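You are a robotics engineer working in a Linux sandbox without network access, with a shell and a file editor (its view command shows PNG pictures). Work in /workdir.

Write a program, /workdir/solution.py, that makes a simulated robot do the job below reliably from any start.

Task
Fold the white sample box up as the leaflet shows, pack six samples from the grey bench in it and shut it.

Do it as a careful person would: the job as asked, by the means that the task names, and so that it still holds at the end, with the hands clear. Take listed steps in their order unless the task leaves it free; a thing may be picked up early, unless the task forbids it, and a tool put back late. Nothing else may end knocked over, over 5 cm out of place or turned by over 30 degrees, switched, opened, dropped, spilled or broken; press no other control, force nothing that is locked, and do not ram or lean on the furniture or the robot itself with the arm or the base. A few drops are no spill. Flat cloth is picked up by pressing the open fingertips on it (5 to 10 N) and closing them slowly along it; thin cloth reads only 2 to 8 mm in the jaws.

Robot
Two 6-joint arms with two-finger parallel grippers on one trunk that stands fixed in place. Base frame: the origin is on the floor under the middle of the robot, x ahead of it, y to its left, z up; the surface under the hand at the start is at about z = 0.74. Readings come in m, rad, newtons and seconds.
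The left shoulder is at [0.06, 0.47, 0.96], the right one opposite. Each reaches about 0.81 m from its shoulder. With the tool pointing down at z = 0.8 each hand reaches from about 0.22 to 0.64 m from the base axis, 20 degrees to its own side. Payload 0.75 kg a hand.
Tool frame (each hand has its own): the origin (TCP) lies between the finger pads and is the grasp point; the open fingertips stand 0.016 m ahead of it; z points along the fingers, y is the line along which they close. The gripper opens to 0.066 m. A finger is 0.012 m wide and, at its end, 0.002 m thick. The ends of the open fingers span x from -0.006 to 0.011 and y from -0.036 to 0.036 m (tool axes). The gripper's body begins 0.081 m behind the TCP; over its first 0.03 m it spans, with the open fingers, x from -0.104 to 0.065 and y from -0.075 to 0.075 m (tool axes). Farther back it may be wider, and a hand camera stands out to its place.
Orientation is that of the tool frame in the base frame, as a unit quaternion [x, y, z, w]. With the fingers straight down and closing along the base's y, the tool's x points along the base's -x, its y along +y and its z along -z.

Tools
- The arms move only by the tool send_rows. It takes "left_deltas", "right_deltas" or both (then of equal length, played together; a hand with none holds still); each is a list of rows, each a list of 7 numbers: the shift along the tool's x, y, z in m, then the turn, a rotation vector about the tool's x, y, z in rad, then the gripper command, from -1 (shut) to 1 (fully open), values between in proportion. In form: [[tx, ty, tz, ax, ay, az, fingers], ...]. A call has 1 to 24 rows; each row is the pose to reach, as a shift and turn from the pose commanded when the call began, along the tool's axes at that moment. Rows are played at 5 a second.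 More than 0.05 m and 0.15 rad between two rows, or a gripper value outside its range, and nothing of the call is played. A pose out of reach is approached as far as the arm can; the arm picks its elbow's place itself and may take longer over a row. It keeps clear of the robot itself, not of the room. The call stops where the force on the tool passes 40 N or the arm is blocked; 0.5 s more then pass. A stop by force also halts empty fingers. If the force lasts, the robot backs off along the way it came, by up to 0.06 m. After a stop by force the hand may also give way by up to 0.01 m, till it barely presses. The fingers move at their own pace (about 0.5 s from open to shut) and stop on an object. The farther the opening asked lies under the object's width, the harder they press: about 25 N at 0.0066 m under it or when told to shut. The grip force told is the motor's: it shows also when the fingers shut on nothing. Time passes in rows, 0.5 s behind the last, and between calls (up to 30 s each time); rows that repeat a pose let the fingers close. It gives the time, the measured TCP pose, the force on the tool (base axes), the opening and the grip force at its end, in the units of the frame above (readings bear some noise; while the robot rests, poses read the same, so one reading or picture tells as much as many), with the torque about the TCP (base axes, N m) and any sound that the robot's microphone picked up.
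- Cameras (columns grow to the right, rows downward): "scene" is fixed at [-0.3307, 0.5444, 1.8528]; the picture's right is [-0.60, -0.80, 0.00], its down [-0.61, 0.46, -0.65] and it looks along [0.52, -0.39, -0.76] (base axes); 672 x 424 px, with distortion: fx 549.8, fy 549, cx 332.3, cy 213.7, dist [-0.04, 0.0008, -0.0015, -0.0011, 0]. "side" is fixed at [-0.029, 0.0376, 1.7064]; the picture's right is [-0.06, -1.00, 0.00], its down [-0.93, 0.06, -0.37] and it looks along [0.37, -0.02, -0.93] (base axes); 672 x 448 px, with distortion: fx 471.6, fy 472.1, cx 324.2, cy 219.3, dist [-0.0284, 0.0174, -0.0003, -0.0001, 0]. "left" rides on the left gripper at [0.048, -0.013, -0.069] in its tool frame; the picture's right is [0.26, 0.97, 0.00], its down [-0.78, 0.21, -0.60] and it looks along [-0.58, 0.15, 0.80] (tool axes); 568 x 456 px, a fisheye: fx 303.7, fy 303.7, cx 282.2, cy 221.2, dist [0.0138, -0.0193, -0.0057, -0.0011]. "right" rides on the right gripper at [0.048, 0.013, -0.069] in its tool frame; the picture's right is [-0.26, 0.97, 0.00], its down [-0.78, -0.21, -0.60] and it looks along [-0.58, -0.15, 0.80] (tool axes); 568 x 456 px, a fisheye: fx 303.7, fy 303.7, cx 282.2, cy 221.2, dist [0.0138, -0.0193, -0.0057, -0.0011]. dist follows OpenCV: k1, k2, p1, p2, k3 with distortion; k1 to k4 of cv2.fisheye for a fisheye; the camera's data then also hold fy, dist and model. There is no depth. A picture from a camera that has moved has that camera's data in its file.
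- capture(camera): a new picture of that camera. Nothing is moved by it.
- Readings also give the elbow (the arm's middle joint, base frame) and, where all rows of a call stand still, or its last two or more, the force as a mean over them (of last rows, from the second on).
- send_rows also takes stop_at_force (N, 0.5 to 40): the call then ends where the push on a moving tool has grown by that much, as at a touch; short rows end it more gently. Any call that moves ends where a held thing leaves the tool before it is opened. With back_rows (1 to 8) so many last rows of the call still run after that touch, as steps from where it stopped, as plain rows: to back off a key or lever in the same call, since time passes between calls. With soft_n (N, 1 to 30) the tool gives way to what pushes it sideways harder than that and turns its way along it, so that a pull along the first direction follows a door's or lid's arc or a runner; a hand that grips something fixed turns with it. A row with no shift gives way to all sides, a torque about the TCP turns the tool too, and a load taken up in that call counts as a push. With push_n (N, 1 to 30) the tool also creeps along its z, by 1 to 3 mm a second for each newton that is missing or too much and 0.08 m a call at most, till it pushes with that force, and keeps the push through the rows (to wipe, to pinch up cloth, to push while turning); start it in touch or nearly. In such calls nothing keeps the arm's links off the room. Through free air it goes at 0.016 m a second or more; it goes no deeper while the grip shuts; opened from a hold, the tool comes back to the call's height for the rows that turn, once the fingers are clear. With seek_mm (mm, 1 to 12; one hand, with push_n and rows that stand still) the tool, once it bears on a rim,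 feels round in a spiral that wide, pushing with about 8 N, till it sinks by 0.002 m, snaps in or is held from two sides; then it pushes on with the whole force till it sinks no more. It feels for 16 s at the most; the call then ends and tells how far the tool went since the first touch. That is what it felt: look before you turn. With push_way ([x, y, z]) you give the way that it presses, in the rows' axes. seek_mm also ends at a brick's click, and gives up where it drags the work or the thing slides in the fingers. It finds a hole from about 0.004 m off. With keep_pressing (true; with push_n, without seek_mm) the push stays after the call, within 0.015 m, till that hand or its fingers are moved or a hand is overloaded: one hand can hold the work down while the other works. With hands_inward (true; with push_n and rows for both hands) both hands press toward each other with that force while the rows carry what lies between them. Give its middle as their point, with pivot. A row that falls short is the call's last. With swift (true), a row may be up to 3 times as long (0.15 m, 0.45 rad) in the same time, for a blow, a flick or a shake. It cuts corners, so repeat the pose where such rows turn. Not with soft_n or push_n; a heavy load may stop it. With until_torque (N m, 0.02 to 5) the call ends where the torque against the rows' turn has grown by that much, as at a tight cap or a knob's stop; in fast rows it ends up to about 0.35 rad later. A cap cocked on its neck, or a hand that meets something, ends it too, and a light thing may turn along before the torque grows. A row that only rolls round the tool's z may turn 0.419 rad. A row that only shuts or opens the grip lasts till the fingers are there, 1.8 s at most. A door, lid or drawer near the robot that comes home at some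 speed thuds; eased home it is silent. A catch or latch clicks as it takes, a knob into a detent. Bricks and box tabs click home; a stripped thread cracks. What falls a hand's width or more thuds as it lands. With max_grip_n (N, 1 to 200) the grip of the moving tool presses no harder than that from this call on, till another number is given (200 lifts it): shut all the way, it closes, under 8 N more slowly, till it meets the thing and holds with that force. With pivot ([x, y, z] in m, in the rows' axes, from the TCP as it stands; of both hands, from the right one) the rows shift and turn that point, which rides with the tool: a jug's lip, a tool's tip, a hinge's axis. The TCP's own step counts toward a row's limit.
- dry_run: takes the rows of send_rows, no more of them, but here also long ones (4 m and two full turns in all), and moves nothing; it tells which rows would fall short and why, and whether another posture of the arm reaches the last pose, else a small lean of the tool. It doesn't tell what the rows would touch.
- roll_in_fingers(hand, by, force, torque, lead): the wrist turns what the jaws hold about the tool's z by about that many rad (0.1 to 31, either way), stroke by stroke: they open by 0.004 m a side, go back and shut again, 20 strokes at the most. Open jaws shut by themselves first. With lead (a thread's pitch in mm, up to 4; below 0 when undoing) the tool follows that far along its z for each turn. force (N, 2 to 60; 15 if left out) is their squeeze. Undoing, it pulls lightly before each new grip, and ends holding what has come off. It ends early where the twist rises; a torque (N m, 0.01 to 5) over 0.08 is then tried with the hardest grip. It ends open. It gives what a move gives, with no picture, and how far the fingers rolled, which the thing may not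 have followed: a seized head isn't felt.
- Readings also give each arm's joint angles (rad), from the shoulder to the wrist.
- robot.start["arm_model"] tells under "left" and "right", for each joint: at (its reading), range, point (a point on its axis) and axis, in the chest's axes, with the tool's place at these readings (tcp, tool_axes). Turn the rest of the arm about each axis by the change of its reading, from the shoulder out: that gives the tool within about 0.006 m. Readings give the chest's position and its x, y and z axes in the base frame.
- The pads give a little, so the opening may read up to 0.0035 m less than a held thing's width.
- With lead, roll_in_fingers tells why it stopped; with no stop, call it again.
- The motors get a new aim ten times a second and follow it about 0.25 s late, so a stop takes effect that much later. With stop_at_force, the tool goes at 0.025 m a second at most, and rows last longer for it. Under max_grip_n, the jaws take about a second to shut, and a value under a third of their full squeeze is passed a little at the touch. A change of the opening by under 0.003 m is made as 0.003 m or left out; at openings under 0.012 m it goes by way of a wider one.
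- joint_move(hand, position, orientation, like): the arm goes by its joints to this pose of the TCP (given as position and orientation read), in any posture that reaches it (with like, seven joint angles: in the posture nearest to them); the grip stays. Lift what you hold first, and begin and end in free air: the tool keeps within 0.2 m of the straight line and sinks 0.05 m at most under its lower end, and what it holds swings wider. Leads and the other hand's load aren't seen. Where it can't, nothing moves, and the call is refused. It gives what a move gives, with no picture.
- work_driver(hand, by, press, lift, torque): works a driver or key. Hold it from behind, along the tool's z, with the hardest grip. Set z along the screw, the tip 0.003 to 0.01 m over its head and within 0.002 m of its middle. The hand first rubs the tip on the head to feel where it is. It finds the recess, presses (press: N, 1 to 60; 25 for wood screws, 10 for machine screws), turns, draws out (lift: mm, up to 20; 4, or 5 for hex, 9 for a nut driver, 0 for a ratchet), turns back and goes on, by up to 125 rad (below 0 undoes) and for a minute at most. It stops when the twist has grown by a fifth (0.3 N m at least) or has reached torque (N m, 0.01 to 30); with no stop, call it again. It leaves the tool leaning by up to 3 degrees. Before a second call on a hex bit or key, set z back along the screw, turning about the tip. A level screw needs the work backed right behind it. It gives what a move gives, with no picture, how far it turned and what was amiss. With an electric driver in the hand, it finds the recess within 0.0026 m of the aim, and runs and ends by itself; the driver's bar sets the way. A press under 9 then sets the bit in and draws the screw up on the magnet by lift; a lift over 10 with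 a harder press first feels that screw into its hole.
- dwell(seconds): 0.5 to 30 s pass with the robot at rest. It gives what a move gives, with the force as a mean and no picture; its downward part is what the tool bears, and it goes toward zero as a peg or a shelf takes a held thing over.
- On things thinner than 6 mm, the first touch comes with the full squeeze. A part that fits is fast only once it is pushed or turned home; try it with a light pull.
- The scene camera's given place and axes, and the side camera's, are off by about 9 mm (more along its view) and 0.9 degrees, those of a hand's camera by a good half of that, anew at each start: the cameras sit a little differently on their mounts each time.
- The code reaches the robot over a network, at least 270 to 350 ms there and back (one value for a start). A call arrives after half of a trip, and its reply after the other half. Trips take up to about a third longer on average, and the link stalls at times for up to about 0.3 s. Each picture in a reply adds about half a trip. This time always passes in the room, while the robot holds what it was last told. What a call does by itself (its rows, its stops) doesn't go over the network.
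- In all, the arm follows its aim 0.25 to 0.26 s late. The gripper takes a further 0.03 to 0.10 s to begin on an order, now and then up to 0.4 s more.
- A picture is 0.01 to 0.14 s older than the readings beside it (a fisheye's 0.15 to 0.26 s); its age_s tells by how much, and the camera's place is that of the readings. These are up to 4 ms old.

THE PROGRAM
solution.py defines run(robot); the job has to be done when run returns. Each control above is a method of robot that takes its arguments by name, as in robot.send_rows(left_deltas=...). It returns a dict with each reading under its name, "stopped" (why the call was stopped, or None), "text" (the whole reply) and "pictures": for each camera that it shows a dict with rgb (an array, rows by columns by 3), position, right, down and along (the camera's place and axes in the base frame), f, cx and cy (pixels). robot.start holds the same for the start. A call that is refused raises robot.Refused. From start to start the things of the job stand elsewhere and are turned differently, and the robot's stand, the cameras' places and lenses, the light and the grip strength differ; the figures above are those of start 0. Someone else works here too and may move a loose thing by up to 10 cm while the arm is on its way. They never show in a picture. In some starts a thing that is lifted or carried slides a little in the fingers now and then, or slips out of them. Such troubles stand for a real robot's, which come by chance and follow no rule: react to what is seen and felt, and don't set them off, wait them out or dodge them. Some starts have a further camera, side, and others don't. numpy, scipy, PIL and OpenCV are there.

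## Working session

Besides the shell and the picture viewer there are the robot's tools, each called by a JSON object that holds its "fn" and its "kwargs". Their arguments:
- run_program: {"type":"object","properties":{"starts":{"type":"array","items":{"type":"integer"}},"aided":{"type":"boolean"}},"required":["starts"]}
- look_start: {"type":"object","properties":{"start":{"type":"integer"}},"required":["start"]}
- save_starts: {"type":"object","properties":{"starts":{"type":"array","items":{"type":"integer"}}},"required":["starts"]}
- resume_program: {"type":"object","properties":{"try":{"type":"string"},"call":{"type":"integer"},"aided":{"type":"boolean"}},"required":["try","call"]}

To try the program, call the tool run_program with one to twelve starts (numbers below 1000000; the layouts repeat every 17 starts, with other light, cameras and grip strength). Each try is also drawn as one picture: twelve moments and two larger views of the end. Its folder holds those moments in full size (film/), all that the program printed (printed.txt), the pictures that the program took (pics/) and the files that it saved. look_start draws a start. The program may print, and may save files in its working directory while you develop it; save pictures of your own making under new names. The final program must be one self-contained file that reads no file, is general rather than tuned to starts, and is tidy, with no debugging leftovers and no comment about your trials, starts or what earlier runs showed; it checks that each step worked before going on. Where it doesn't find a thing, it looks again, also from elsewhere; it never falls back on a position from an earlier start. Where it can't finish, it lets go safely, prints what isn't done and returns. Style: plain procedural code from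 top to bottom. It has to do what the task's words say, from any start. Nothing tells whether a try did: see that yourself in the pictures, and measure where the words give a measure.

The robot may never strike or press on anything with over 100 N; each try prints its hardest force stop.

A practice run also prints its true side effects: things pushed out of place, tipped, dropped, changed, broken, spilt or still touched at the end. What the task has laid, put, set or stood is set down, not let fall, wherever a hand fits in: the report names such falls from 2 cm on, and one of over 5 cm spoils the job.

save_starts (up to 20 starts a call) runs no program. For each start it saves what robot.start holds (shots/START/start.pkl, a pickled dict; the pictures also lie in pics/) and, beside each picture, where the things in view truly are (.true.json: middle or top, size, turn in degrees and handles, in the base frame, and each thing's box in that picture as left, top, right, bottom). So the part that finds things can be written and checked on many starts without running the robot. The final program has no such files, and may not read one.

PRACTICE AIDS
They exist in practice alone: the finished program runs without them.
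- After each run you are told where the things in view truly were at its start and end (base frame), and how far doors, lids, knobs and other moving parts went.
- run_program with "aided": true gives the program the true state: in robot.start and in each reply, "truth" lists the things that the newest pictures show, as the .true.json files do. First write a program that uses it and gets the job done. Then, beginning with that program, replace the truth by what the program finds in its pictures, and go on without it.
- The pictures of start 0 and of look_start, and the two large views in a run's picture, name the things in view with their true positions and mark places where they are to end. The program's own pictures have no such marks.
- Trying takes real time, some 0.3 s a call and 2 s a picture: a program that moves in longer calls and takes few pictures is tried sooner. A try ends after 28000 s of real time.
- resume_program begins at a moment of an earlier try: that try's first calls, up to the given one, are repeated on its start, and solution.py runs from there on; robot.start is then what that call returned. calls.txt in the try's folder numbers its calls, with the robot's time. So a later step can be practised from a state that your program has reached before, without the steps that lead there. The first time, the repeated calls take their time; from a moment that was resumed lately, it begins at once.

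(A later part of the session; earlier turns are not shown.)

```bash
cd /workdir && cat src/d_job.py
```

```text
# ---------------------------------------------------------------- looking

def look(camera):
    """Take a picture and bring the estimate into line with it."""
    pic = picture(camera)
    result = fit(pic, box_edges, card_step, (12, 8, 5, 3, 3), best_guess(pic))
    if result["good"].sum() > 30:
        accept(result)
    return pic


def on_box(x, y, z=0):
    return put(box_pose(), np.array([x, y, z]) * MM)


def box_way(x, y, z=0):
    return box_pose()[:3, :3] @ unit([x, y, z])


def own_side(hand):
    return np.sign(SHOULDER[hand][1])


def withdraw(hand):
    travel(hand, pose_at([0.33, 0.33 * own_side(hand), 0.98], -Z, Y))


def survey():
    """Find the blank, and learn from it where the hands and cameras truly are."""
    pics = [prepare(name, pic) for name, pic in S["robot"].start["pictures"].items()]
    for pic in pics:
        if pic["camera"] in HANDS:
            accept(fit(pic, finger_edges, finger_step, (20, 12, 6, 3, 3), noise=1))
    S["x"][SLOT["box"]] = [0, 0, 0, 0.4, 0.2, 0]
    search_box(pics, range(-60, 61, 4))
    for hand in HANDS:
        swing(hand, where(hand))
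    withdraw("right")
    for target, along, closing in (((0, 0), (0, 0, -1), Y), ((0, 30), (0, -0.3, -1), X), ((-20, 20), (0.4, 0, -1), X + Y), ((0, 0), (0, -0.2, -1), Y - X)):
        travel("left", view_pose("left", on_box(*target), 0.21, along, closing))
        look("left")
    withdraw("left")
    for along, closing in (((0.3, 0.6, -1), Y - X), ((0.2, 0.7, -1), Y), ((0.3, 0.4, -1), 0.3 * Y - X)):
        travel("right", view_pose("right", on_box(0, -110), 0.25, along, closing))
        look("right")


# ---------------------------------------------------------------- samples

BODY = np.array([(x, y, z) for z, xs, ys in ((-76, (-22, 22), (-75, 75)), (-69, (65,), (-25, 25)), (-85, (-104,), (-22, 22)))
                 for x in xs for y in ys]) * MM


def room_gap(T):
    """How far the hand's body keeps from the robot's platform and from the leaflet."""
    x, y, z = put(T, BODY).T
    return min(np.maximum(x - 0.18, z - 0.83).min(), np.maximum(0.585 + 0.55 * (z - BENCH) - x, -0.12 - y).min())


def reach_slack(hand, T):
    q = solve(hand, T, None)
    return slack(q) - 20 * np.linalg.norm(true_tool(hand, q)[:3, 3] - T[:3, 3])


def find_samples():
    """All six samples, from as many views as it takes."""
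    found = []
    for x, y in ((0.44, -0.12), (0.53, -0.33), (0.54, -0.06), (0.36, -0.08), (0.4, -0.33), (0.62, -0.2), (0.44, 0.02), (0.3, -0.2)):
        target = np.array([x, y, BENCH])
        outward = unit((target - SHOULDER["right"]) * [1, 1, 0])
        travel("right", view_pose("right", target, 0.3, -Z + 0.1 * outward, np.cross(Z, outward)), JAW)
        for T in samples_in(picture("right")):
            found = [F for F in found if np.linalg.norm(F[:3, 3] - T[:3, 3]) > 0.035] + [T]
        if len(found) == 6:
            return found
    raise Stuck(f"I see {len(found)} samples, not six")


def sample_grip(sample, others):
    """The handiest grip on a sample, as a pose in its frame; None if it is out of reach."""
    best, grip = 0, None
    for yaw in (0, 90, 180, 270):
        for lean in range(-30, 31, 10):
            for roll in (-8, 0, 8):
                R = turn(Z, yaw) @ turn(X, lean) @ turn(Y, roll)
                G = pose_at(Z * 0.008, -R[:, 2], R[:, 0])
                T = sample @ G
                fingers = put(T, [TIP + Y * 0.037, TIP - Y * 0.037])
                free = min([(abs(put(inv(O), fingers))[:, :2] - SAMPLE[:2] / 2).max(1).min() for O in others], default=1)
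                score = 100 - abs(lean) / 2 - 2 * abs(roll) - 20 * (yaw % 180 > 0) - 5000 * max(0, 0.01 - free) - 40 * (T[0, 0] > 0)
                if score > best and room_gap(T) > 0.015 and reach_slack("right", T) > 0.08:
                    best, grip = score, G
    return grip


def see_sample(sample):
    """The sample nearest to where this one was, in a new picture; None if there is none about."""
    seen = [T for T in samples_in(picture("right")) if np.linalg.norm(T[:3, 3] - sample[:3, 3]) < 0.03]
    if seen:
        return seen[0] if seen[0][:3, 0] @ sample[:3, 0] > 0 else seen[0] @ frame(turn(Z, 180))


def holding():
    return 0.038 < S["reply"]["right_width"] < 0.06 and S["reply"]["right_grasp_force"] > 5


def pick(sample, others):
    """Take a sample with the right hand. Gives the grip, or None if that failed."""
    grip = sample_grip(sample, others)
    if grip is None:
        towards = unit((SHOULDER["right"] - sample[:3, 3]) * [1, 1, 0])
        T = pose_at(sample[:3, 3] + Z * (SAMPLE[2] + 0.004), -towards - Z, np.cross(-towards, -Z))
        travel("right", shifted(T, Z * 0.015), 0.016)
        slide({"right": T}, frame(p=towards * 0.08), 7)
        return None
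    travel("right", shifted(sample @ grip, Z * 0.06), JAW, 0.07)
    sample = see_sample(sample)
    if sample is None:
        return None
    T = sample @ grip
    rows = [row(P) for P in between(meant("right"), shifted(T, Z * 0.025), 0.015) + between(shifted(T, Z * 0.025), T, 0.008)]
    play({"right": rows + [row(T)] + [row(T, 0)] * 4})
    if holding():
        return grip
    play({"right": [row(meant("right"), JAW)] * 2})


def set_down(T, height):
    """Carry the held sample to a tool pose and let go. False if it was lost on the way."""
    travel("right", shifted(T, Z * 0.012), height=height)
    held, width = holding(), S["reply"]["right_width"]
    if held:
        play({"right": [row(shifted(T, Z * 0.005)), row(T), row(T, force=-3 * Z), row(T, force=-3 * Z)] + [row(T, min(JAW, width + 0.01))] * 3})
    return held


def clear_bench():
    """Put the samples aside, so that the box can come to where both hands reach it."""
    samples = find_samples()
    spots = [frame(turn(Z, 0), [x, y, BENCH]) for y in (-0.375, -0.295) for x in (0.59, 0.51, 0.43, 0.35)]
    for _ in range(20):
        samples.sort(key=lambda T: np.linalg.norm(T[:3, 3] - [0.4, -0.35, BENCH]))
        todo = [T for T in samples if T[1, 3] > -0.28]
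        if not todo:
            return
        sample, others = todo[0], [T for T in samples if T is not todo[0]]
        grip = pick(sample, others)
        if grip is not None:
            places = [spot @ frame(turn(Z, yaw)) for spot in spots for yaw in (0, 180, 90, 270)
                      if all(np.linalg.norm(spot[:3, 3] - T[:3, 3]) > 0.072 for T in others)]
            place = next(P for P in places if reach_slack("right", P @ grip) > 0.1 and (P @ grip)[0, 0] < 0.5)
            if set_down(place @ grip, 0.045):
                samples = others + [place]
                continue
        samples = find_samples()
    raise Stuck("the samples could not be put aside")


# ---------------------------------------------------------------- holding and sliding the box

def slide(poses, motion, press):
    """Press fingertips on something, {hand: pose}, and carry them through a motion along the bench."""
    count = max(len(between(T, motion @ T, 0.012, 2.5)) for T in poses.values())
    paths = {}
    for hand, A in poses.items():
        B = motion @ A
        way = unit(B[:3, 3] - A[:3, 3])
        rows = [row(blend(meant(hand), A, t)) for t in (0.3, 0.55, 0.75, 0.9, 1)] + [row(A, force=-Z * press * k) for k in (0.5, 1, 1)]
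        rows += [row(blend(A, B, t), force=(0.4 * way - Z) * press) for t in np.linspace(0, 1, count + 1)[1:]]
        paths[hand] = rows + [row(B, force=-Z * press)] * 2 + [row(shifted(B, Z * up)) for up in (0, 0.01, 0.025)]
    play(paths)


def pin_pose(hand, x, y, lean, height=3):
    side = own_side(hand)
    return pose_at(on_box(x, y, height + 5 * np.sin(np.radians(lean))), turn(box_way(-side, 0), lean) @ -Z, box_way(side, 0))


def pin(hand, x, y, lean=30, press=18, height=3, opening=0.06, stalk=-1):
    """Hold the card down with both fingertips."""
    travel(hand, shifted(flipped(pin_pose(hand, x, y, lean, height), stalk * own_side(hand) * Y), Z * 0.02), opening)
    look(hand)
    T = flipped(pin_pose(hand, x, y, lean, height), stalk * own_side(hand) * Y)
    play({hand: [row(P) for P in between(meant(hand), T, 0.006)] + [row(T, force=-Z * press * k) for k in (0.3, 0.6, 1)]})
    S["pins"][hand] = S["aim"][hand], 2 * S["opening"][hand] / JAW - 1


def unpin(hand):
    del S["pins"][hand]
    T = meant(hand)
    play({hand: [row(T, force=-Z * 8), row(T)] + [row(shifted(T, Z * up)) for up in (0.008, 0.02)]})


def shift_box(hand, x, y):
    """Slide the box square to the robot, with its base's middle at x, y. Turning it takes both hands."""
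    for _ in range(6):
        travel(hand, shifted(pin_pose(hand, 0, 0, 20), Z * 0.04), JAW)
        look(hand)
        centre, askew = on_box(0, 0), abs(S["x"][SLOT["box"]][2]) > np.radians(2.5)
        if not askew and np.linalg.norm(centre[:2] - [x, y]) < 0.008:
            return
        if askew and centre[1] < 0.115:
            poses = {"left": pin_pose("left", 0, 190, 15), "right": pin_pose("right", 0, -10, 30)}
            for each, T in poses.items():
                travel(each, shifted(T, Z * 0.03), JAW)
            goal = frame(p=[x, y, BENCH])
        else:
            poses = {hand: pin_pose(hand, 0, 0, 20)}
            goal = frame(box_pose()[:3, :3], [min(x, centre[0]) if askew else x, y, BENCH])
        slide(poses, goal @ inv(box_pose()), 10)
        S["x"][SLOT["box"]] = [0, 0, rotvec(goal[:3, :3])[2], *goal[:2, 3], 0]
        forget_box(0.008, 3)
        for each in set(poses) - {hand}:
            withdraw(each)
    raise Stuck("the box would not slide")


# ---------------------------------------------------------------- flaps that lie flat

# name: the crease's point to work at, the way out to the free edge, the flap's depth
FLAPS = {"left side": ((-96.5, 40), (-1, 0), 45), "right side": ((96.5, 40), (1, 0), 45), "front wall": ((0, -81.5), (0, -1), 94),
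         "left lid wing": ((-92.5, 245), (-1, 0), 36.2), "right lid wing": ((92.5, 245), (1, 0), 36.2), "lid flap": ((40, 279.5), (0, 1), 36.1)}


def ray(out, degrees):
    """The direction that many degrees up and over from `out`."""
    return out * np.cos(np.radians(degrees)) + Z * np.sin(np.radians(degrees))


def set_fold(name, degrees, spread):
    S["x"][fold_slot(name)] = np.radians(degrees)
    loosen(fold_slot(name), np.radians(spread))


def rub_up(hand, name, hinge, top, back, stalk, lean=0, follow=0.6, grip=4):
    """Carry a flap's edge up about a crease by `top` degrees, and down again to `back`. True if it held.

    The jaws shut with little force, so that one fingertip bears steadily on the edge."""
    point, way, depth = FLAPS[name]
    width = 0.048

    def rub(angle, opening=0.0, lift=0.0, down=0.0):
        out, pivot, slope = box_way(*way), on_box(*hinge, 1.5), fold_angles()[name]
        tip = on_box(*point, 1.5) + (ray(out, slope) * depth + ray(out, slope - 90) * 1.5) * MM
        tip[2] = max(tip[2] - 0.008, BENCH + (0.1 + 5 * np.sin(np.radians(lean))) * MM) + lift * MM
        force = (ray(out, angle + 90) * min(angle / 12, 1) * 0.25 / ((tip - pivot) @ out) - ray(out, angle) * 5) * (opening == 0)
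        tip, R = put(about(pivot, np.cross(out, Z), angle), tip), turn(np.cross(out, Z), follow * angle)
        T = flipped(finger_at(tip, R @ turn(box_way(-own_side(hand), 0), lean) @ ray(out, 263), R @ -out, width), stalk)
        return row(T, opening, force - Z * down, tip)

    wide = width + 0.008
    travel(hand, *rub(0, wide, 30)[:2], height=0.06)
    look(hand)
    hover = rub(0, wide, 5)[0]
    move(hand, hover, step=0.01)
    settle(hand, hover)
    flat = fold_angles()[name] < 5
    play({hand: [rub(0, wide, 2), rub(0, wide)] + [rub(0, wide, down=2 * flat)] * 2})
    play({hand: [rub(0, down=2 * flat)] * 4}, max_grip_n=grip)
    if flat:
        play({hand: [rub(0, down=down) for down in (10, 20, 20)]})
    tell("pressed", hand)
    play({hand: [rub(0, down=down * flat) for down in (10, 4, 0)] + [rub(angle) for angle in np.linspace(0, top / 3, 7)[1:]]})
    tell("third", hand)
    if S["reply"][hand + "_width"] > 0.004:
        play({hand: [rub(angle) for angle in np.linspace(top / 3, top, 9)[1:]]})
    held = S["reply"][hand + "_width"] > 0.004
    tell(f"rub {top}", hand)
    if held:
        play({hand: [rub(angle) for angle in np.linspace(top, back, 10)[1:]]})
    T = meant(hand)
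    play({hand: [row(T, JAW)] * 3 + [row(shifted(T, Z * 0.02))]}, max_grip_n=200)
    tell("rest", hand)
    return held


def press_over(hand, name, stalk, top, press):
    """Push a started flap over with the inner face of one finger."""
    point, way, depth = FLAPS[name]
    opening = 0.05

    def push(angle, force=0.0, gap=0.0):
        out, origin = box_way(*way), on_box(*point, 1.5)
        reach = np.interp(angle, [70, 100], [min(12, depth * np.sin(np.radians(first)) - 0.5), 11])
        tip = origin + (ray(out, angle) * depth + ray(out, angle - 90) * 1.5 - ray(out, max(angle, 85)) * reach + out * gap) * MM
        T = flipped(finger_at(tip, ray(out, np.interp(angle, [30, 90], [262, 268])), -out, opening), stalk)
        return row(T, opening, ray(out, np.interp(angle, [15, 40, 60, 180], [175, 150, 155, 270])) * force, tip)

    first = fold_angles()[name]
    travel(hand, shifted(push(first, gap=5)[0], Z * 0.04), opening)
    look(hand)
    first = fold_angles()[name]
    rows = [row(P) for P in between(meant(hand), push(first, gap=5)[0], 0.01)] + [push(first, gap=5), push(first, gap=2)]
    play({hand: rows + [push(first, 3), push(first, 6)]})
    tell("touch", hand)
    play({hand: [push(angle, 7) for angle in np.arange(first, 90, 6)]})
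    tell("upright", hand)
    play({hand: [push(angle, 5) for angle in np.linspace(90, 135, 10)]})
    play({hand: [push(angle, np.interp(angle, [135, top], [5, press])) for angle in [*np.linspace(141, top, 6), top, top]]})
    tell(f"over {top}", hand)
    rest = 0.6 * (top - 13)
    play({hand: [push(angle, 5 * (angle - rest) / (top - rest)) for angle in np.linspace(top, rest - 10, 10)]})
    set_fold(name, rest, 8)
    forget_box(0.001, 0.5)
    move(hand, shifted(meant(hand), Z * 0.04), step=0.015)
    tell("rest", hand)


# ---------------------------------------------------------------- ears and the double front wall

# corners of the last 28 mm of a finger
FINGER = np.array([(3.5 + way * (5 + 0.34 * back), -thick, 16 - back) for back in (0, 28) for way in (-1, 1) for thick in (0.087 * back, 1.5 + 0.45 * back)]) * MM


def on_panel(name, point, **changes):
    """A point of the flat blank (mm) on this panel, and the panel's axes, with some folds at other angles."""
    T = panel_frames(box_pose(), dict(fold_angles(), **{key.replace("_", " "): angle for key, angle in changes.items()}))[name]
    return put(T, np.array(point) * MM), T[:3, :3]


def sweep_ear(hand, name, top=160, stalk=-1):
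    """Swing an ear in with one fingertip, low down, so that the side stays as it is."""
    across, along = (1 if "right" in name else -1), (1 if "back" in name else -1)
    opening, fingers = 0.05, turn(box_way(-own_side(hand), 0), 26) @ -Z

    def push(angle, force=0.0, gap=0.0):
        spot, axes = on_panel(name, (across * 110, along * 123, 0), **{name: angle})
        T = finger_at(spot, fingers, box_way(-across, 0), opening)
        corners = put(T, FINGER - Y * opening / 2)
        return row(flipped(shifted(T, -axes[:, 2] * (((corners - spot) @ axes[:, 2]).max() + gap)), stalk * own_side(hand) * Y), opening, axes[:, 2] * force)

    travel(hand, shifted(push(fold_angles()[name], gap=0.02)[0], Z * 0.045), opening)
    look(hand)
    first = fold_angles()[name]
    rows = [row(P) for P in between(meant(hand), push(first, gap=0.02)[0], 0.012)] + [push(first, gap=0.01)]
    play({hand: rows + [push(angle, 1.5) for angle in np.arange(first, 60, 8)]})
    tell(f"{name} 60", hand)
    play({hand: [push(angle, 1.5) for angle in np.linspace(60, top, 12)] + [push(top, 1.5)]})
    tell(f"{name} {top}", hand)
    play({hand: [push(angle) for angle in np.linspace(top, 85, 5)] + [row(shifted(push(75)[0], Z * up)) for up in (0.015, 0.04)]})
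    set_fold(name, 0.6 * (top - 13), 8)
    tell("rest", hand)


def roll_front(hand):
    """Raise the front wall and roll the inner wall over the ears with the leading finger, till the jaws pinch both."""
    out = box_way(0, -1)
    outside = on_box(0, -83.5) @ out

    def push(front, roll, force=0.0, gap=0.0, pinch=0.0):
        angle, top = front + roll, np.clip(roll - 13, roll / 2, 90)
        edge, axes = on_panel("inner wall", (0, -175.5, 0), front_wall=front, wall_top=top, inner_wall=roll - top)
        lean = np.interp(angle, [30, 90], [32, 0])
        slope = max(angle, 114 - lean)
        reach = min(0.01, (edge[2] - BENCH - 0.003) / max(0.1, np.sin(np.radians(min(slope, 90)))))
        tip = edge - ray(out, slope) * reach + out * gap - axes[:, 2] * np.interp(angle, [180, 240], [0.001, 0])
        opening = np.clip(outside - tip @ out + np.interp(angle, [150, 180, 210], [0.015, 0.006, 0]) - pinch, 0, JAW) * (angle > 130)
        T = flipped(finger_at(tip, ray(out, 270 - lean), out, opening), X)
        return row(T, opening, ray(out, 180 + front - np.interp(angle, [30, 90], [30, 0])) * force, tip)

    def along(*stops):
        return [push(*stop, 4) for a, b in zip(stops, stops[1:]) for stop in np.linspace(a, b, int(np.ptp([sum(a), sum(b)]) / 6) + 2)[1:]]

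    angles = fold_angles()
    front, roll = angles["front wall"], angles["wall top"] + angles["inner wall"]
    travel(hand, shifted(push(front, roll, gap=0.008)[0], Z * 0.03), 0)
    look(hand)
    angles = fold_angles()
    front, roll = angles["front wall"], angles["wall top"] + angles["inner wall"]
    rows = [row(P) for P in between(meant(hand), push(front, roll, gap=0.008)[0], 0.008)] + [push(front, roll, gap=gap) for gap in (0.008, 0.004, 0)]
    play({hand: rows + [push(front, roll, 4)] + along((front, roll), (35, 22))})
    tell("scooped", hand)
    play({hand: along((35, 22), (40, 60), (50, 85), (70, 85), (87, 85), (89, 110), (90, 135))})
    tell("rolled", hand)
    checkpoint("rolled")



def latch(hand):
    """Pinch the double wall together and tilt the hand, so that the tabs ride over the base into their slots."""
    out = box_way(0, -1)

    def pinch(width, tilt, height, opening=None, force=3):
        T = flipped(finger_at(on_box(0, -83.5, height), ray(out, 270 - tilt), -out, width * MM), X)
        return row(T, width * MM if opening is None else opening, -out * force)

    for _ in range(4):
        play({hand: [pinch(*p) for p in ((33, -2, 24), (31, -4, 19), (29, -6, 14), (28, -8, 10), (28, -8, 10))]})
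        play({hand: [pinch(width, tilt, 13, 0) for width, tilt in ((24, -8), (20, -8), (18, -8), (15, -4), (13, 0), (11, 4), (11, 4))]})
        tell("pinched", hand)
        if S["reply"][hand + "_width"] < 0.012:
            break
    play({hand: [pinch(11, tilt, 13, 0) for tilt in (0, -4, -8)] + [pinch(11, -4, 16, 0.025, 0)] * 3})
    move(hand, shifted(meant(hand), Z * 0.06), step=0.015)
    for name in ("front wall", "wall top", "inner wall", "left side", "right side", "left front ear", "right front ear"):
        set_fold(name, 90, 2)
    tell("latched", hand)
```

```bash
cd /workdir && cat exp.py src/x_dev.py
```

```text
CHEAT = True


def folded(name, **changes):
    """The frame of a panel, with some folds at other angles."""
    return panel_frames(box_pose(), dict(fold_angles(), **{key.replace("_", " "): angle for key, angle in changes.items()}))[name]


def stages(*stops, step=5):
    """Even steps through a list of tuples of angles."""
    return [p for a, b in zip(stops, stops[1:]) for p in np.linspace(a, b, int(abs(np.subtract(b, a)).max() / step) + 2)[1:]]


def lid_push(wall, lid, s, force=0.0, gap=0.0, x=-20):
    spot, axes = on_panel("lid", (x, 126.5 + s, 0), back_wall=wall, lid=lid)
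    phi = wall + lid
    e = np.interp(phi, [60, 180], [35, 52])
    T = flipped(pose_at(spot, -ray(box_way(0, 1), e), box_way(1, 0)), -Y)
    T = shifted(T, -axes[:, 2] * (gap + 0.005 * abs(np.cos(np.radians(phi - e)))))
    return row(T, 0.05, axes[:, 2] * force)


def hold(hand, T, opening, force):
    play({hand: [row(T, opening, force)] * 2})
    S["pins"][hand] = S["aim"][hand], 2 * opening / JAW - 1


def front_grip():
    return flipped(pose_at(on_box(0, -77.5, 20), -Z, box_way(0, 1)), X)


def grip_front():
    travel("right", shifted(front_grip(), Z * 0.05), 0.04)
    look("right")
    T = front_grip()
    play({"right": [row(P) for P in between(meant("right"), T, 0.01)] + [row(T)] + [row(T, 0)] * 4})
    hold("right", T, 0, -Z * 8)
    tell("held", "right")


def raise_lid():
    out = box_way(0, 1)

    def fork(chord, slope, depth):
        edge = on_box(-30, 81.5, 1.5) + ray(out, chord) * 0.232
        tip = edge + ray(out, 180 + max(slope, chord)) * depth * MM
        return row(flipped(finger_at(tip, ray(out, 180 + slope), ray(out, 90 + slope), JAW), X), JAW)

    travel("left", *fork(12, 28, -25)[:2])
    T = meant("right")
    tipped = [row(about(on_box(0, -83), box_way(1, 0), angle) @ T, 0, -Z * 8) for angle in np.linspace(0, 17, 8)]
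    play({"right": tipped})
    hold("right", *tipped[-1][:2], -Z * 8)
    tell("tipped", "right")
    print([t["centre"] for n, t in truth().items() if n == "lid flap"])
    play({"left": [fork(12, 28, depth) for depth in np.linspace(-25, 45, 7)]})
    tell("in", "left")
    play({"right": tipped[::-1]})
    hold("right", T, 0, -Z * 8)
    tell("down", "right")
    play({"left": [fork(*p) for p in stages((12, 28, 45), (30, 38, 50), (60, 45, 55))]})
    tell("60", "left")
    play({"left": [fork(*p) for p in stages((60, 45, 55), (TOP, 58, 60))]})
    tell("up", HANDS)
    checkpoint("up")
    play({"left": [fork(*p) for p in stages((TOP, 58, 60), (60, 50, 45), (45, 45, 20), (45, 45, -30), step=8)]})
    set_fold("back wall", 42, 5)
    set_fold("lid", 2, 3)
    tell("rest", "left")
    if not OFFLINE and true_angles()["back wall"] < 30:
        raise Stuck("lid")


def bend_in_air(name, spot, along, stalk, stops):
    """Take a flap of the raised lid by its faces and carry it through (back wall, flap) angles."""
    G = pose_at(np.array([*spot, 1.5]) * MM, along, Z * stalk)

    def grip(wall, angle, back=0.0):
        return folded(name, back_wall=wall, **{name: angle}) @ G @ frame(p=-Z * back)

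    picture("scene")
    now = fold_angles()
    travel("left", grip(now["back wall"], now[name], 0.05), 0.05, height=0.22)
    look("left")
    now = fold_angles()
    first = now["back wall"], now[name]
    play({"left": [row(grip(*first, back)) for back in (0.05, 0.04, 0.03, 0.02, 0.01, 0, 0)] + [row(grip(*first), 0)] * 4})
    tell("gripped", "left")
    play({"left": [row(grip(*p)) for p in stages(first, *stops[:-1])]})
    tell("bent", "left")
    play({"left": [row(grip(*p)) for p in stages(*stops[-2:])] + [row(grip(*stops[-1]), 0.025)] * 3 + [row(grip(*stops[-1], back)) for back in (0.015, 0.03, 0.05)]})
    set_fold("back wall", stops[-1][0], 4)
    set_fold(name, stops[-1][1], 4)
    tell("rest", "left")


def carry_box(x, y):
    T = meant("right")
    del S["pins"]["right"]
    goal = frame(turn(Z, -25), [x, y, BENCH])
    end = goal @ inv(box_pose()) @ T
    play({"right": [row(P, 0, -Z * 2) for P in between(T, end, 0.01, 2)] + [row(end, 0, -Z * 2)] + [row(end, 0.04)] * 3 + [row(shifted(end, Z * up)) for up in (0.02, 0.04, 0.06)]})
    S["x"][SLOT["box"]] = [0, 0, np.radians(-25), x, y, 0]
    forget_box(0.004, 2)
    tell("carried")


def pack():
    samples = [frame(p=[x, y, BENCH]) for x, y in ((0.59, -0.294), (0.509, -0.294), (0.591, -0.37), (0.511, -0.37), (0.43, -0.371), (0.349, -0.372))]
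    travel("right", view_pose("right", on_box(0, 0), 0.22, -Z + 0.2 * Y, box_way(1, 0)))
    look("right")
    for x, y in ((56, 35), (-56, 35), (0, 35), (56, -31), (-56, -31), (0, -31)):
        sample = samples.pop(0)
        grip = flipped(pose_at(Z * 0.012, -Z, X), -Y)
        travel("right", shifted(sample @ grip, Z * 0.06), JAW, 0.07)
        if not OFFLINE:
            sample = see_sample(sample)
        T = sample @ grip
        rows = [row(P) for P in between(meant("right"), shifted(T, Z * 0.025), 0.015) + between(shifted(T, Z * 0.025), T, 0.008)]
        play({"right": rows + [row(T)]})
        settle("right", T)
        tell("pick", "right")
        play({"right": [row(T, 0)] * 4})
        travel("right", shifted(box_pose() @ frame(p=np.array([x, y, 3]) * MM) @ grip, Z * 0.052), height=0.068)
        look("right")
        T, width = box_pose() @ frame(p=np.array([x, y, 3]) * MM) @ grip, S["reply"]["right_width"]
        play({"right": [row(P) for P in between(meant("right"), shifted(T, Z * 0.003), 0.009)] + [row(T), row(T)]})
        tell("down", "right")
        play({"right": [row(T, width + 0.005)] * 3 + [row(shifted(T, Z * up)) for up in (0.005, 0.012, 0.03, 0.05)]})
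    travel("right", view_pose("right", on_box(0, 0), 0.22, -Z + 0.2 * Y, box_way(1, 0)))
    look("right")
    if not OFFLINE:
        print([(put(inv(box_pose()), t["centre"]) * 1000).round().tolist() for t in S["robot"].capture(camera="right")["truth"] if t["name"] == "sample"])


def lid_folds(theta):
    wall = min(90, 180 - theta - np.interp(theta, [80, 145], [10, 0]))
    return dict(back_wall=wall, lid=180 - theta - wall)


def near_corner(theta, wing, depth, slope, push=0.0, gap=0.0):
    folds, width = dict(lid_folds(theta), left_lid_wing=wing), 0.064
    lid = folded("lid", **folds)
    outer, axes = on_panel("left lid wing", (-92.5 - depth, 241.5, 0), **folds)
    x, y, z = put(inv(lid), outer)
    inner = put(lid, [x + np.sqrt(width ** 2 - z ** 2), y, 0])
    across = unit(inner - outer)
    T = flipped(pose_at((inner + outer) / 2, np.cross(across, np.cross(ray(box_way(0, 1), slope), across)) * -1, across), -Y)
    T = shifted(T, -lid[:3, 2] * (gap + 0.005 * abs(T[:3, 0] @ lid[:3, 2])))
    return row(T, width, axes[:, 2] * push + lid[:3, 2] * 1.5 * (gap == 0))


def far_corner(theta, wing, depth, push=0.0):
    spot, axes = on_panel("right lid wing", (92.5 + depth, 241.5, 0), right_lid_wing=wing, **lid_folds(theta))
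    R = box_pose()[:3, :3] @ turn(X, 30) @ turn(Y, 24)
    T = flipped(shifted(finger_at(spot, -R[:, 2], R @ turn(Z, -45) @ -X, 0.064), R[:, 0] * 0.0035), box_way(1, 0.1))
    return row(T, 0.064, axes[:, 2] * push, spot)


def front_corner(theta, flap, behind, depth, push=0.0):
    folds = dict(lid_folds(theta), lid_flap=flap)
    upper = on_panel("lid", (45, 279.5 - behind, 0), **folds)[0]
    lower, axes = on_panel("lid flap", (45, 279.5 + depth, 0), **folds)
    T = flipped(pose_at((upper + lower) / 2, np.cross(box_way(1, 0), lower - upper), lower - upper), X)
    return row(T, np.linalg.norm(lower - upper), axes[:, 2] * push)


def shut():
    stop = flipped(pin_pose("right", 0, -86, 40, 30), -Y)
    travel("right", shifted(stop, box_way(0, -1) * 0.02), 0.05)
    travel("left", shifted(near_corner(163, 5, 36, 42)[0], box_way(0, 1) * 0.05), 0.064, height=0.17)
    move("right", stop, step=0.008)
    play({"left": [near_corner(*p) for p in stages((163, 5, 36, 42), (120, 5, 36, 45), (90, 5, 36, 55), (70, 20, 36, 60), (54, 35, 32, 65))]})
    tell("leaning", HANDS)
    set_fold("back wall", 90, 2)
    set_fold("lid", 36, 2)
    checkpoint("leaning")
    move("right", shifted(stop, box_way(0, -1, 1) * 0.03))
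    T = far_corner(54, 35, 32)[0]
    for way in ((60, -130, -20), (60, 0, 0)):
        move("right", shifted(T, box_pose()[:3, :3] @ way * MM), 0.064)
    tell("beside")
    move("right", T, step=0.012)
    tell("at wing")
    look("right")
    path = stages((54, 35, 32, 65, 0), (54, 50, 28, 65, 0), (54, 70, 26, 65, 2), (52, 99, 26, 65, 5))
    play({"left": [near_corner(*p) for p in path], "right": [far_corner(*p[:3], p[4]) for p in path]})
    tell("wings", HANDS)
    path = stages((52, 99, 26, 65, 5), (22, 99, 26, 66, 5), step=3)
    play({"left": [near_corner(*p) for p in path], "right": [far_corner(*p[:3], p[4]) for p in path]})
    tell("wings in", HANDS)
    set_fold("lid", 68, 2)
    set_fold("left lid wing", 88, 2)
    set_fold("right lid wing", 88, 2)
    path = stages((22, 99, 26, 66, 5), (22, 88, 26, 66, 0), (22, 65, 26, 66, 0))
    play({"left": [near_corner(*p) for p in path], "right": [far_corner(*p[:3], p[4]) for p in path]})
    tell("wings left", HANDS)
    checkpoint("half")


def tuck_in():
    T, opening, _ = front_corner(22, 45, 30, 28)
    travel("right", shifted(T, Z * 0.03), opening, height=0.14)
    move("right", T, step=0.008)
    tell("on lid", HANDS)
    move("left", shifted(meant("left"), box_way(0, 0.7, 1) * 0.05))
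    stop = flipped(pin_pose("left", -20, 86, 45, 33), -Y)
    travel("left", shifted(stop, box_way(0, 1) * 0.02), 0.05, height=0.11)
    move("left", stop, step=0.006)
    tell("backed", HANDS)
    play({"right": [front_corner(*p) for p in stages((22, 45, 30, 28, 0), (22, 56, 30, 27, 0), (21, 108, 26, 24, 7))]})
    tell("tuck", HANDS)
    play({"right": [front_corner(*p) for p in stages((21, 108, 26, 24, 7), (9, 106, 26, 21, 7), step=2)]})
    tell("tuck in", HANDS)
    checkpoint("in")
    upper = on_panel("lid", (45, 253.5, 0), **lid_folds(9))[0]

    def press(theta, lean, force=0.0, up=0.0):
        spot = on_panel("lid", (45, 253.5, 0), **lid_folds(theta))[0] + Z * up
        return row(flipped(finger_at(spot, ray(box_way(0, 1), 270 + lean), box_way(0, -1), 0.05), X), 0.05, -Z * force, spot)

    play({"right": [press(*p) for p in stages((9, 35), (8, 5), (0, -5), step=4)] + [press(0, -5, force) for force in (4, 8, 12, 12)]})
    tell("shut", HANDS)
    play({"right": [press(0, -5, force) for force in (6, 0)] + [press(0, -5, 0, up) for up in (0.005, 0.02, 0.06)]})
    tell("let go", HANDS)
    move("left", shifted(meant("left"), box_way(0, 1, 1) * 0.05))
    withdraw("left")
    withdraw("right")
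    tell("end")
    S["reply"] = S["robot"].dwell(seconds=10)
    tell("later")


def experiment(robot):
    if FROM == "raised":
        bend_in_air("left lid wing", (-117.5, 250), (0.24, -0.97, 0), A[0], ((42, 102), (42, 55)))
        bend_in_air("right lid wing", (117.5, 250), (-0.24, -0.97, 0), A[1], ((42, 102), (42, 55)))
        bend_in_air("lid flap", (-30, 301), (0, -1, 0), A[2], ((24, 112), (36, 60)))
        carry_box(0.40, -0.127)
        checkpoint("carried")
    if FROM in ("raised", "carried"):
        pack()
        checkpoint("packed")
    if FROM == "end":
        S["goal"]["right"] = S["q"]["right"]
        S["aim"] = {h: told(h, S["q"][h] - joint_lags(h, S["q"][h])[0]) for h in HANDS}
        S["adrift"] = set(HANDS)
        move("right", shifted(where("right"), Z * 0.06), step=0.01)
        travel("right", view_pose("right", on_box(0, 0), 0.22, -Z + 0.2 * Y, box_way(1, 0)))
        look("right")
        checkpoint("packed")
    if FROM != "half":
        shut()
    tuck_in()


A = [-1, -1, -1]
TOP = 100
LEAN = 20


def offline(robot):
    global FROM, TOP, LEAN
    TOP, LEAN = map(float, sys.argv[7:9])
    FROM = "raised"
    A[:] = map(int, sys.argv[3:6])
    S["x"][SLOT["box"]] = [0, 0, 0, float(sys.argv[6]), -0.055, 0]
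    withdraw("left"); withdraw("right")
    for name in ("front wall", "wall top", "inner wall", "left side", "right side", "left front ear", "right front ear", "left back ear", "right back ear"):
        set_fold(name, 90, 2)
    set_fold("back wall", 35, 1)
    grip_front()
    S["fakehold"] = 1
    experiment(robot)


import pickle
np.set_printoptions(precision=1, suppress=True, linewidth=200)
LOG = []
RESUME = None
FROM = None
TR = {}
SHOWN = {}


def truth(reply=None):
    for t in (reply or S["reply"]).get("truth", []):
        if t["name"].startswith("white sample box"):
            TR[t["name"][17:] or "base"] = dict(t, clock=S["reply"]["clock"])
    now = S["reply"]["clock"]
    if all(TR.get(n, {}).get("clock") == now for n in ("base", "lid")) and TR.get("back wall", {}).get("clock") != now:
        b = TR["base"]
        d = (np.array(TR["lid"]["pivot"]) - b["centre"]) @ turn(Z, b["yaw"])
        TR["back wall"] = dict(now=np.degrees(np.arctan2(d[2], d[1] - 0.0815)), clock=now)
    return TR


def true_angles():
    return {n: t["now"] for n, t in truth().items() if "now" in t}


def tell(label, hand=None, names=()):
    if OFFLINE:
        return OFFLINE(label)
    t = truth()
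    if "base" not in t:
        return print(f"{S['reply']['clock']:.0f}s {label}")
    b = t["base"]
    s = f"{S['reply']['clock']:.0f}s {label}: box {b['centre'][0]*1000:.0f},{b['centre'][1]*1000:.0f},{b['yaw']:.0f}" + (f" t{b['tilt']}" if b["tilt"] else "") + " " + " ".join(
        "".join(w[0] for w in n.split()) + ("" if v["clock"] == S["reply"]["clock"] else "?") + f"={v['now']:.0f}" for n, v in t.items() if "now" in v and (abs(v["now"] - SHOWN.get(n, 0)) > 1.4 or n in names) and not SHOWN.update({n: v["now"]}))
    fmt = lambda v, d=1: ",".join(f"{x:.{d}f}" for x in v)
    for h in ([hand] if isinstance(hand, str) else hand or []):
        B = inv(box_pose())
        s += f" |{h[0]} {fmt(put(B @ where(h), TIP) * 1000, 0)} lag {fmt((put(B @ where(h), TIP) - put(B @ meant(h), TIP)) * 1000)} w{S['reply'][h + '_width'] * 1000:.1f} g{S['reply'][h + '_grasp_force']:.0f} F{fmt(np.array(S['reply'][h + '_force']) @ B[:3, :3].T, 0)}"
    print(s)


_note = note
def note(reply):
    _note(reply)
    for line in reply["text"].split("\n"):
        if line and not line.startswith(("left_", "right_", "chest", "clock", "left joints", "right joints", "stops so far")):
            print("   ##", line[:200])
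    if ABORT and (reply["stopped"] and "left the tool" not in reply["stopped"] or any("out of reach" in k for k in reply)):
        tell("STOP", HANDS)
        raise RuntimeError("stop")
    LOG.append(dict(r={k: v for k, v in reply.items() if k != "pictures"}, q=dict(S["q"]), aim=dict(S["aim"]), goal=dict(S["goal"])))
    return reply


_picture = picture
def picture(name):
    reply = S["robot"].capture(camera=name)
    truth(reply)
    if CHEAT:
        b = TR.get("base")
        if b and any(t["name"] == "white sample box" for t in reply["truth"]):
            e = S["x"][SLOT["box"]]
            if abs(e[3:5] - b["centre"][:2]).max() > 0.0012 or abs(np.degrees(e[2]) - b["yaw"]) > 0.8:
                e[2:5] = np.radians(b["yaw"]), *b["centre"][:2]
            i = np.arange(116, 119)
            S["P"][i] = 0; S["P"][:, i] = 0; S["P"][i, i] = np.square([0.005, 0.0005, 0.0005])
        for n, a in true_angles().items():
            if n in FOLDS:
                i = fold_slot(n)
                if any(t["name"] == "white sample box " + n for t in reply["truth"]) or TR[n]["clock"] == S["reply"]["clock"]:
                    S["x"][i] = np.radians(a); S["P"][i] = 0; S["P"][:, i] = 0; S["P"][i, i] = 1e-4
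    pic = prepare(name, reply["pictures"][name])
    LOG.append(dict(pic={k: v for k, v in pic.items() if k != "grey"}, x=S["x"].copy(), P=S["P"].copy(), truth=reply.get("truth"), mount=S["mount"], clock=S["reply"]["clock"]))
    return pic


def dump():
    pickle.dump(LOG, open("log.pkl", "wb"))


def cheat(*names):
    for n, a in true_angles().items():
        if n in FOLDS and (n in names or not names) and TR[n]["clock"] == S["reply"]["clock"]:
            S["x"][fold_slot(n)] = np.radians(a)


_look = look
def look(camera):
    pic = _look(camera)
    t = truth().get("base")
    if t and not OFFLINE:
        e = S["x"][SLOT["box"]]
        f = fold_angles()
        bad = " ".join("".join(w[0] for w in n.split()) + f"{f[n]:.0f}/{v:.0f}" for n, v in true_angles().items() if n in f and abs(f[n] - v) > 3)
        d = (e[3:5] - t["centre"][:2]) * 1000
        if bad or abs(d).max() > 2.5 or VERBOSE:
            print(f"   look {camera} err {d[0]:.0f},{d[1]:.0f},{np.degrees(e[2]) - t['yaw']:.1f} {bad}")
        if abs(d).max() > 12 and ABORT:
            raise RuntimeError("look error")
    return pic


OFFLINE = VERBOSE = CHEAT = False
ABORT = True


class Counting:
    def __init__(self, robot):
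        self.robot, self.start, self.Refused = robot, robot.start, robot.Refused

    def __getattr__(self, name):
        def call(**kw):
            CALLS[0] += 1
            return getattr(self.robot, name)(**kw)
        return call


CALLS = [0]
CKPT = {}


def checkpoint(label):
    CKPT[label] = (CALLS[0], pickle.dumps({k: v for k, v in S.items() if k != "robot"}), pickle.dumps(TR))
    print("ckpt", label, CALLS[0])


def restore(robot):
    import base64, zlib
    CALLS[0], state, tr = pickle.loads(zlib.decompress(base64.b64decode(RESUME)))
    S.update(pickle.loads(state), robot=robot)
    TR.update(pickle.loads(tr))
    S.setdefault('pins', {}); S.setdefault('adrift', set(HANDS))


def run(robot):
    robot = Counting(robot)
    try:
        if RESUME:
            restore(robot)
        experiment(robot)
    finally:
        checkpoint('end')
        dump()
        pickle.dump(CKPT, open("ckpt.pkl", "wb"))


CENTRES = np.array([(.417,.175),(.374,.135),(.465,.236),(.448,.249),(.448,.206),(.485,.177),(.41,.166),(.389,.145),(.353,.279),(.435,.215),(.404,.239),(.48,.226),(.533,.207),(.498,.181),(.397,.266),(.396,.194),(.404,.22)])


def layout(robot):
    return int(np.linalg.norm(CENTRES - truth(robot.start)["base"]["centre"][:2], axis=1).argmin())


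def two_tips(a, b, xdir):
    y = unit(b - a)
    return pose_at((a + b) / 2, np.cross(xdir, y), y), np.linalg.norm(b - a)


def tip_on(hand, panel, out):
    """Trailing fingertip's inner corner in the panel's flat frame (true angles)."""
    a = dict(fold_angles(), **{n: v for n, v in true_angles().items() if n in FOLDS})
    T, w = where(hand), S["reply"][hand + "_width"]
    p = max((put(T, TIP + Y * k * w / 2) for k in (-1, 1)), key=lambda p: p @ out)
    return put(inv(panel_frames(box_pose(), a)[panel]), p) * 1000, (p[2] - BENCH) * 1000
```

{"fn": "resume_program", "kwargs": {"try": "058_start7", "call": 260, "aided": true}}

```text
start 7: the program ran to its end; ended at 875 s after 116 calls; force stops 0; side effects: none; picture: runs/061_start7/film.png
truly, at the start (base frame, m): white sample box middle [0.389, 0.145, 0.741], turned 8.0 degrees; sample middle [0.488, -0.149, 0.749], turned -88.0 degrees; white sample box inside top [0.389, 0.146, 0.743], turned 8.0 degrees; sample middle [0.519, -0.224, 0.749], turned -82.0 degrees; sample middle [0.422, -0.239, 0.749], turned -78.0 degrees; sample middle [0.321, -0.248, 0.749], turned -67.0 degrees; sample middle [0.405, -0.112, 0.749], turned -96.0 degrees; sample middle [0.318, -0.102, 0.749], turned -119.0 degrees; white sample box front wall middle [0.403, 0.041, 0.741], turned to -0.0 degrees (shut 90.0, open 0.0); white sample box left front ear middle [0.285, 0.023, 0.741], turned to -0.0 degrees (shut 90.0, open 0.0); white sample box wall top middle [0.406, 0.016, 0.741], turned to -0.0 degrees (shut 90.0, open 0.0); white sample box inner wall middle [0.41, -0.01, 0.741], turned to 0.0 degrees (shut 90.0, open 0.0); white sample box left side middle [0.271, 0.129, 0.741], turned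 to 0.0 degrees (shut 90.0, open 0.0); white sample box right front ear middle [0.521, 0.054, 0.741], turned to -0.0 degrees (shut 90.0, open 0.0); white sample box back wall middle [0.375, 0.248, 0.741], turned to -0.0 degrees (shut 90.0, open 0.0); white sample box right side middle [0.507, 0.16, 0.741], turned to 0.0 degrees (shut 90.0, open 0.0)
truly, at the end (base frame, m): white sample box middle [0.388, -0.193, 0.741], turned -30.0 degrees; sample middle [0.403, -0.159, 0.752], turned 150.0 degrees; white sample box inside top [0.388, -0.191, 0.743], turned -30.0 degrees; sample middle [0.418, -0.245, 0.752], turned 150.0 degrees; sample middle [0.323, -0.187, 0.752], turned 150.0 degrees; sample middle [0.369, -0.219, 0.752], turned 151.0 degrees; sample middle [0.452, -0.186, 0.752], turned 150.0 degrees; sample middle [0.352, -0.131, 0.752], turned 152.0 degrees; white sample box wall top middle [0.349, -0.261, 0.787], turned to 89.4 degrees (shut 90.0, open 0.0); white sample box lid flap middle [0.423, -0.13, 0.938], turned to 44.8 degrees (shut 90.0, open 0.0); white sample box front wall middle [0.347, -0.264, 0.764], turned to 89.3 degrees (shut 90.0, open 0.0); white sample box inner wall middle [0.351, -0.258, 0.764], turned to 89.7 degrees (shut 90.0, open 0.0); white sample box right front ear middle [0.408, -0.295, 0.764], turned to 89.6 degrees (shut 90.0, open 0.0); white sample box left front ear middle [0.289, -0.227, 0.764], turned to 89.6 degrees (shut 90.0, open 0.0); white sample box right side middle [0.472, -0.241, 0.764], turned to 89.1 degrees (shut 90.0, open 0.0); white sample box lid middle [0.436, -0.107, 0.852], turned to 48.7 degrees (shut 90.0, open 0.0)
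truly, parts that move: white sample box front wall turns from 90 (shut) to 0 (open) degrees: -0 at the start, -0 to 91.2 on the way, 89.3 at the end; white sample box left front ear turns from 90 (shut) to 0 (open) degrees: -0 at the start, -76.7 to 149.8 on the way, 89.6 at the end; white sample box wall top turns from 90 (shut) to 0 (open) degrees: -0 at the start, -0.3 to 98.4 on the way, 89.4 at the end; white sample box inner wall turns from 90 (shut) to 0 (open) degrees: 0 at the start, -0.1 to 113.2 on the way, 89.7 at the end; white sample box left side turns from 90 (shut) to 0 (open) degrees: 0 at the start, 0 to 160.4 on the way, 89.4 at the end; white sample box right front ear turns from 90 (shut) to 0 (open) degrees: -0 at the start, -78.7 to 144.6 on the way, 89.6 at the end; white sample box back wall turns from 90 (shut) to 0 (open) degrees: -0 at the start, -0.2 to 91.2 on the way, 80.9 at the end; white sample box right side turns from 90 (shut) to 0 (open) degrees: 0 at the start, 0 to 161 on the way, 89.1 at the end
F-2,-1,-4
702s down: box 399,-123,-24  |r -57,34,16 lag -0.7,-0.5,0.5 w44.9 g33 F-0,-1,7
716s pick: box 395,-121,-24  |r 281,-149,11 lag -1.1,-0.2,-0.7 w66.0 g0 F2,0,-5
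724s down: box 395,-121,-24  |r -2,35,14 lag -1.9,-0.5,-1.1 w44.9 g33 F-0,-1,4
737s pick: box 395,-121,-24  |r 208,-180,12 lag 0.3,-0.5,0.3 w65.8 g0 F3,2,-5
745s down: box 395,-121,-24  |r 54,-33,15 lag -2.4,-1.7,-0.1 w44.9 g34 F-2,-2,5
758s pick: box 395,-121,-24  |r 137,-214,13 lag 1.2,0.6,0.6 w65.8 g0 F4,3,-4
766s down: box 394,-121,-24  |r -57,-31,16 lag -1.0,0.2,0.6 w45.1 g33 F0,0,5
779s pick: box 390,-119,-24 bw=34 |r 67,-246,12 lag 0.5,1.2,0.3 w66.0 g0 F0,-1,-5
786s down: box 390,-119,-24  |r -1,-31,16 lag -0.6,-0.3,0.9 w44.9 g33 F1,1,4
[[-3.0, 34.0, 12.0], [52.0, -34.0, 12.0], [-57.0, -32.0, 12.0], [-3.0, -34.0, 12.0], [53.0, 35.0, 12.0], [-61.0, 31.0, 12.0]]
ckpt packed 349
811s leaning: box 389,-120,-23 bw=90 l=35 |l -91,10,135 lag -1.7,0.5,-1.4 w63.7 g0 F-10,9,0 |r 1,-86,33 lag 0.6,-0.3,-0.4 w49.9 g0 F-2,-5,2
ckpt leaning 355
820s beside: box 389,-122,-22 lbe=90
822s at wing: box 389,-122,-22 rbe=90
826s wings: box 390,-155,-30 l=41 |l -53,7,134 lag 8.4,4.1,2.8 w64.2 g1 F-14,9,1 |r 59,11,140 lag -13.1,5.1,1.2 w63.9 g0 F9,8,-0
829s wings in: box 391,-166,-27 lbe=105 l=73 rbe=104 llw=9 rlw=9 |l -47,-20,83 lag 14.4,9.4,4.9 w63.7 g0 F2,-3,4 |r 57,-13,90 lag -15.3,6.3,6.1 w63.7 g0 F1,1,7
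832s wings left: box 391,-166,-27 lbe=99 rbe=99 |l -74,-27,78 lag 1.2,2.1,-1.5 w63.7 g0 F0,0,-2 |r 83,-15,89 lag -3.9,3.0,2.2 w63.7 g0 F-8,-5,4
ckpt half 363
837s on lid: box 391,-167,-27 lbe=91 l=69 llw=14 rlw=15 |l -73,-28,82 lag 2.4,1.2,1.9 w63.9 g0 F0,-0,-2 |r 46,-59,96 lag 0.5,0.5,1.7 w55.0 g0 F1,1,5
843s backed: box 391,-167,-27  |l -21,87,36 lag -0.9,1.0,-0.1 w49.9 g0 F-13,6,4 |r 45,-59,95 lag 0.3,0.1,0.4 w55.0 g0 F-1,-0,4
847s tuck: box 391,-167,-27 lbe=90 |l -20,86,36 lag -0.3,0.5,-0.0 w49.9 g0 F-11,5,3 |r 41,-40,91 lag -4.1,10.3,5.8 w30.8 g0 F4,8,-2
849s tuck in: box 391,-167,-27 lbe=91 l=84 rlw=-6 lf=53 |l -20,86,37 lag -0.1,0.2,-0.0 w49.9 g0 F-9,2,4 |r 40,-45,69 lag -4.8,11.0,10.4 w30.6 g0 F0,1,7
ckpt in 370
853s shut: box 388,-193,-30 l=86 rlw=-12 lf=32 |l -20,86,36 lag -0.2,-0.0,-0.1 w49.9 g0 F-7,2,3 |r 46,-67,54 lag 0.9,2.9,3.3 w49.7 g0 F1,1,19
855s let go: box 388,-193,-30 bw=82 lbe=89 l=70 rlw=6 lf=43 |l -20,86,36 lag -0.1,-0.2,-0.1 w49.9 g0 F-7,2,2 |r 44,-69,110 lag -1.0,1.0,-0.4 w49.5 g0 F-0,0,-4
864s end: box 388,-193,-30 bw=51 l=49 lf=45
874s later: box 388,-193,-30 
ckpt end 376
```

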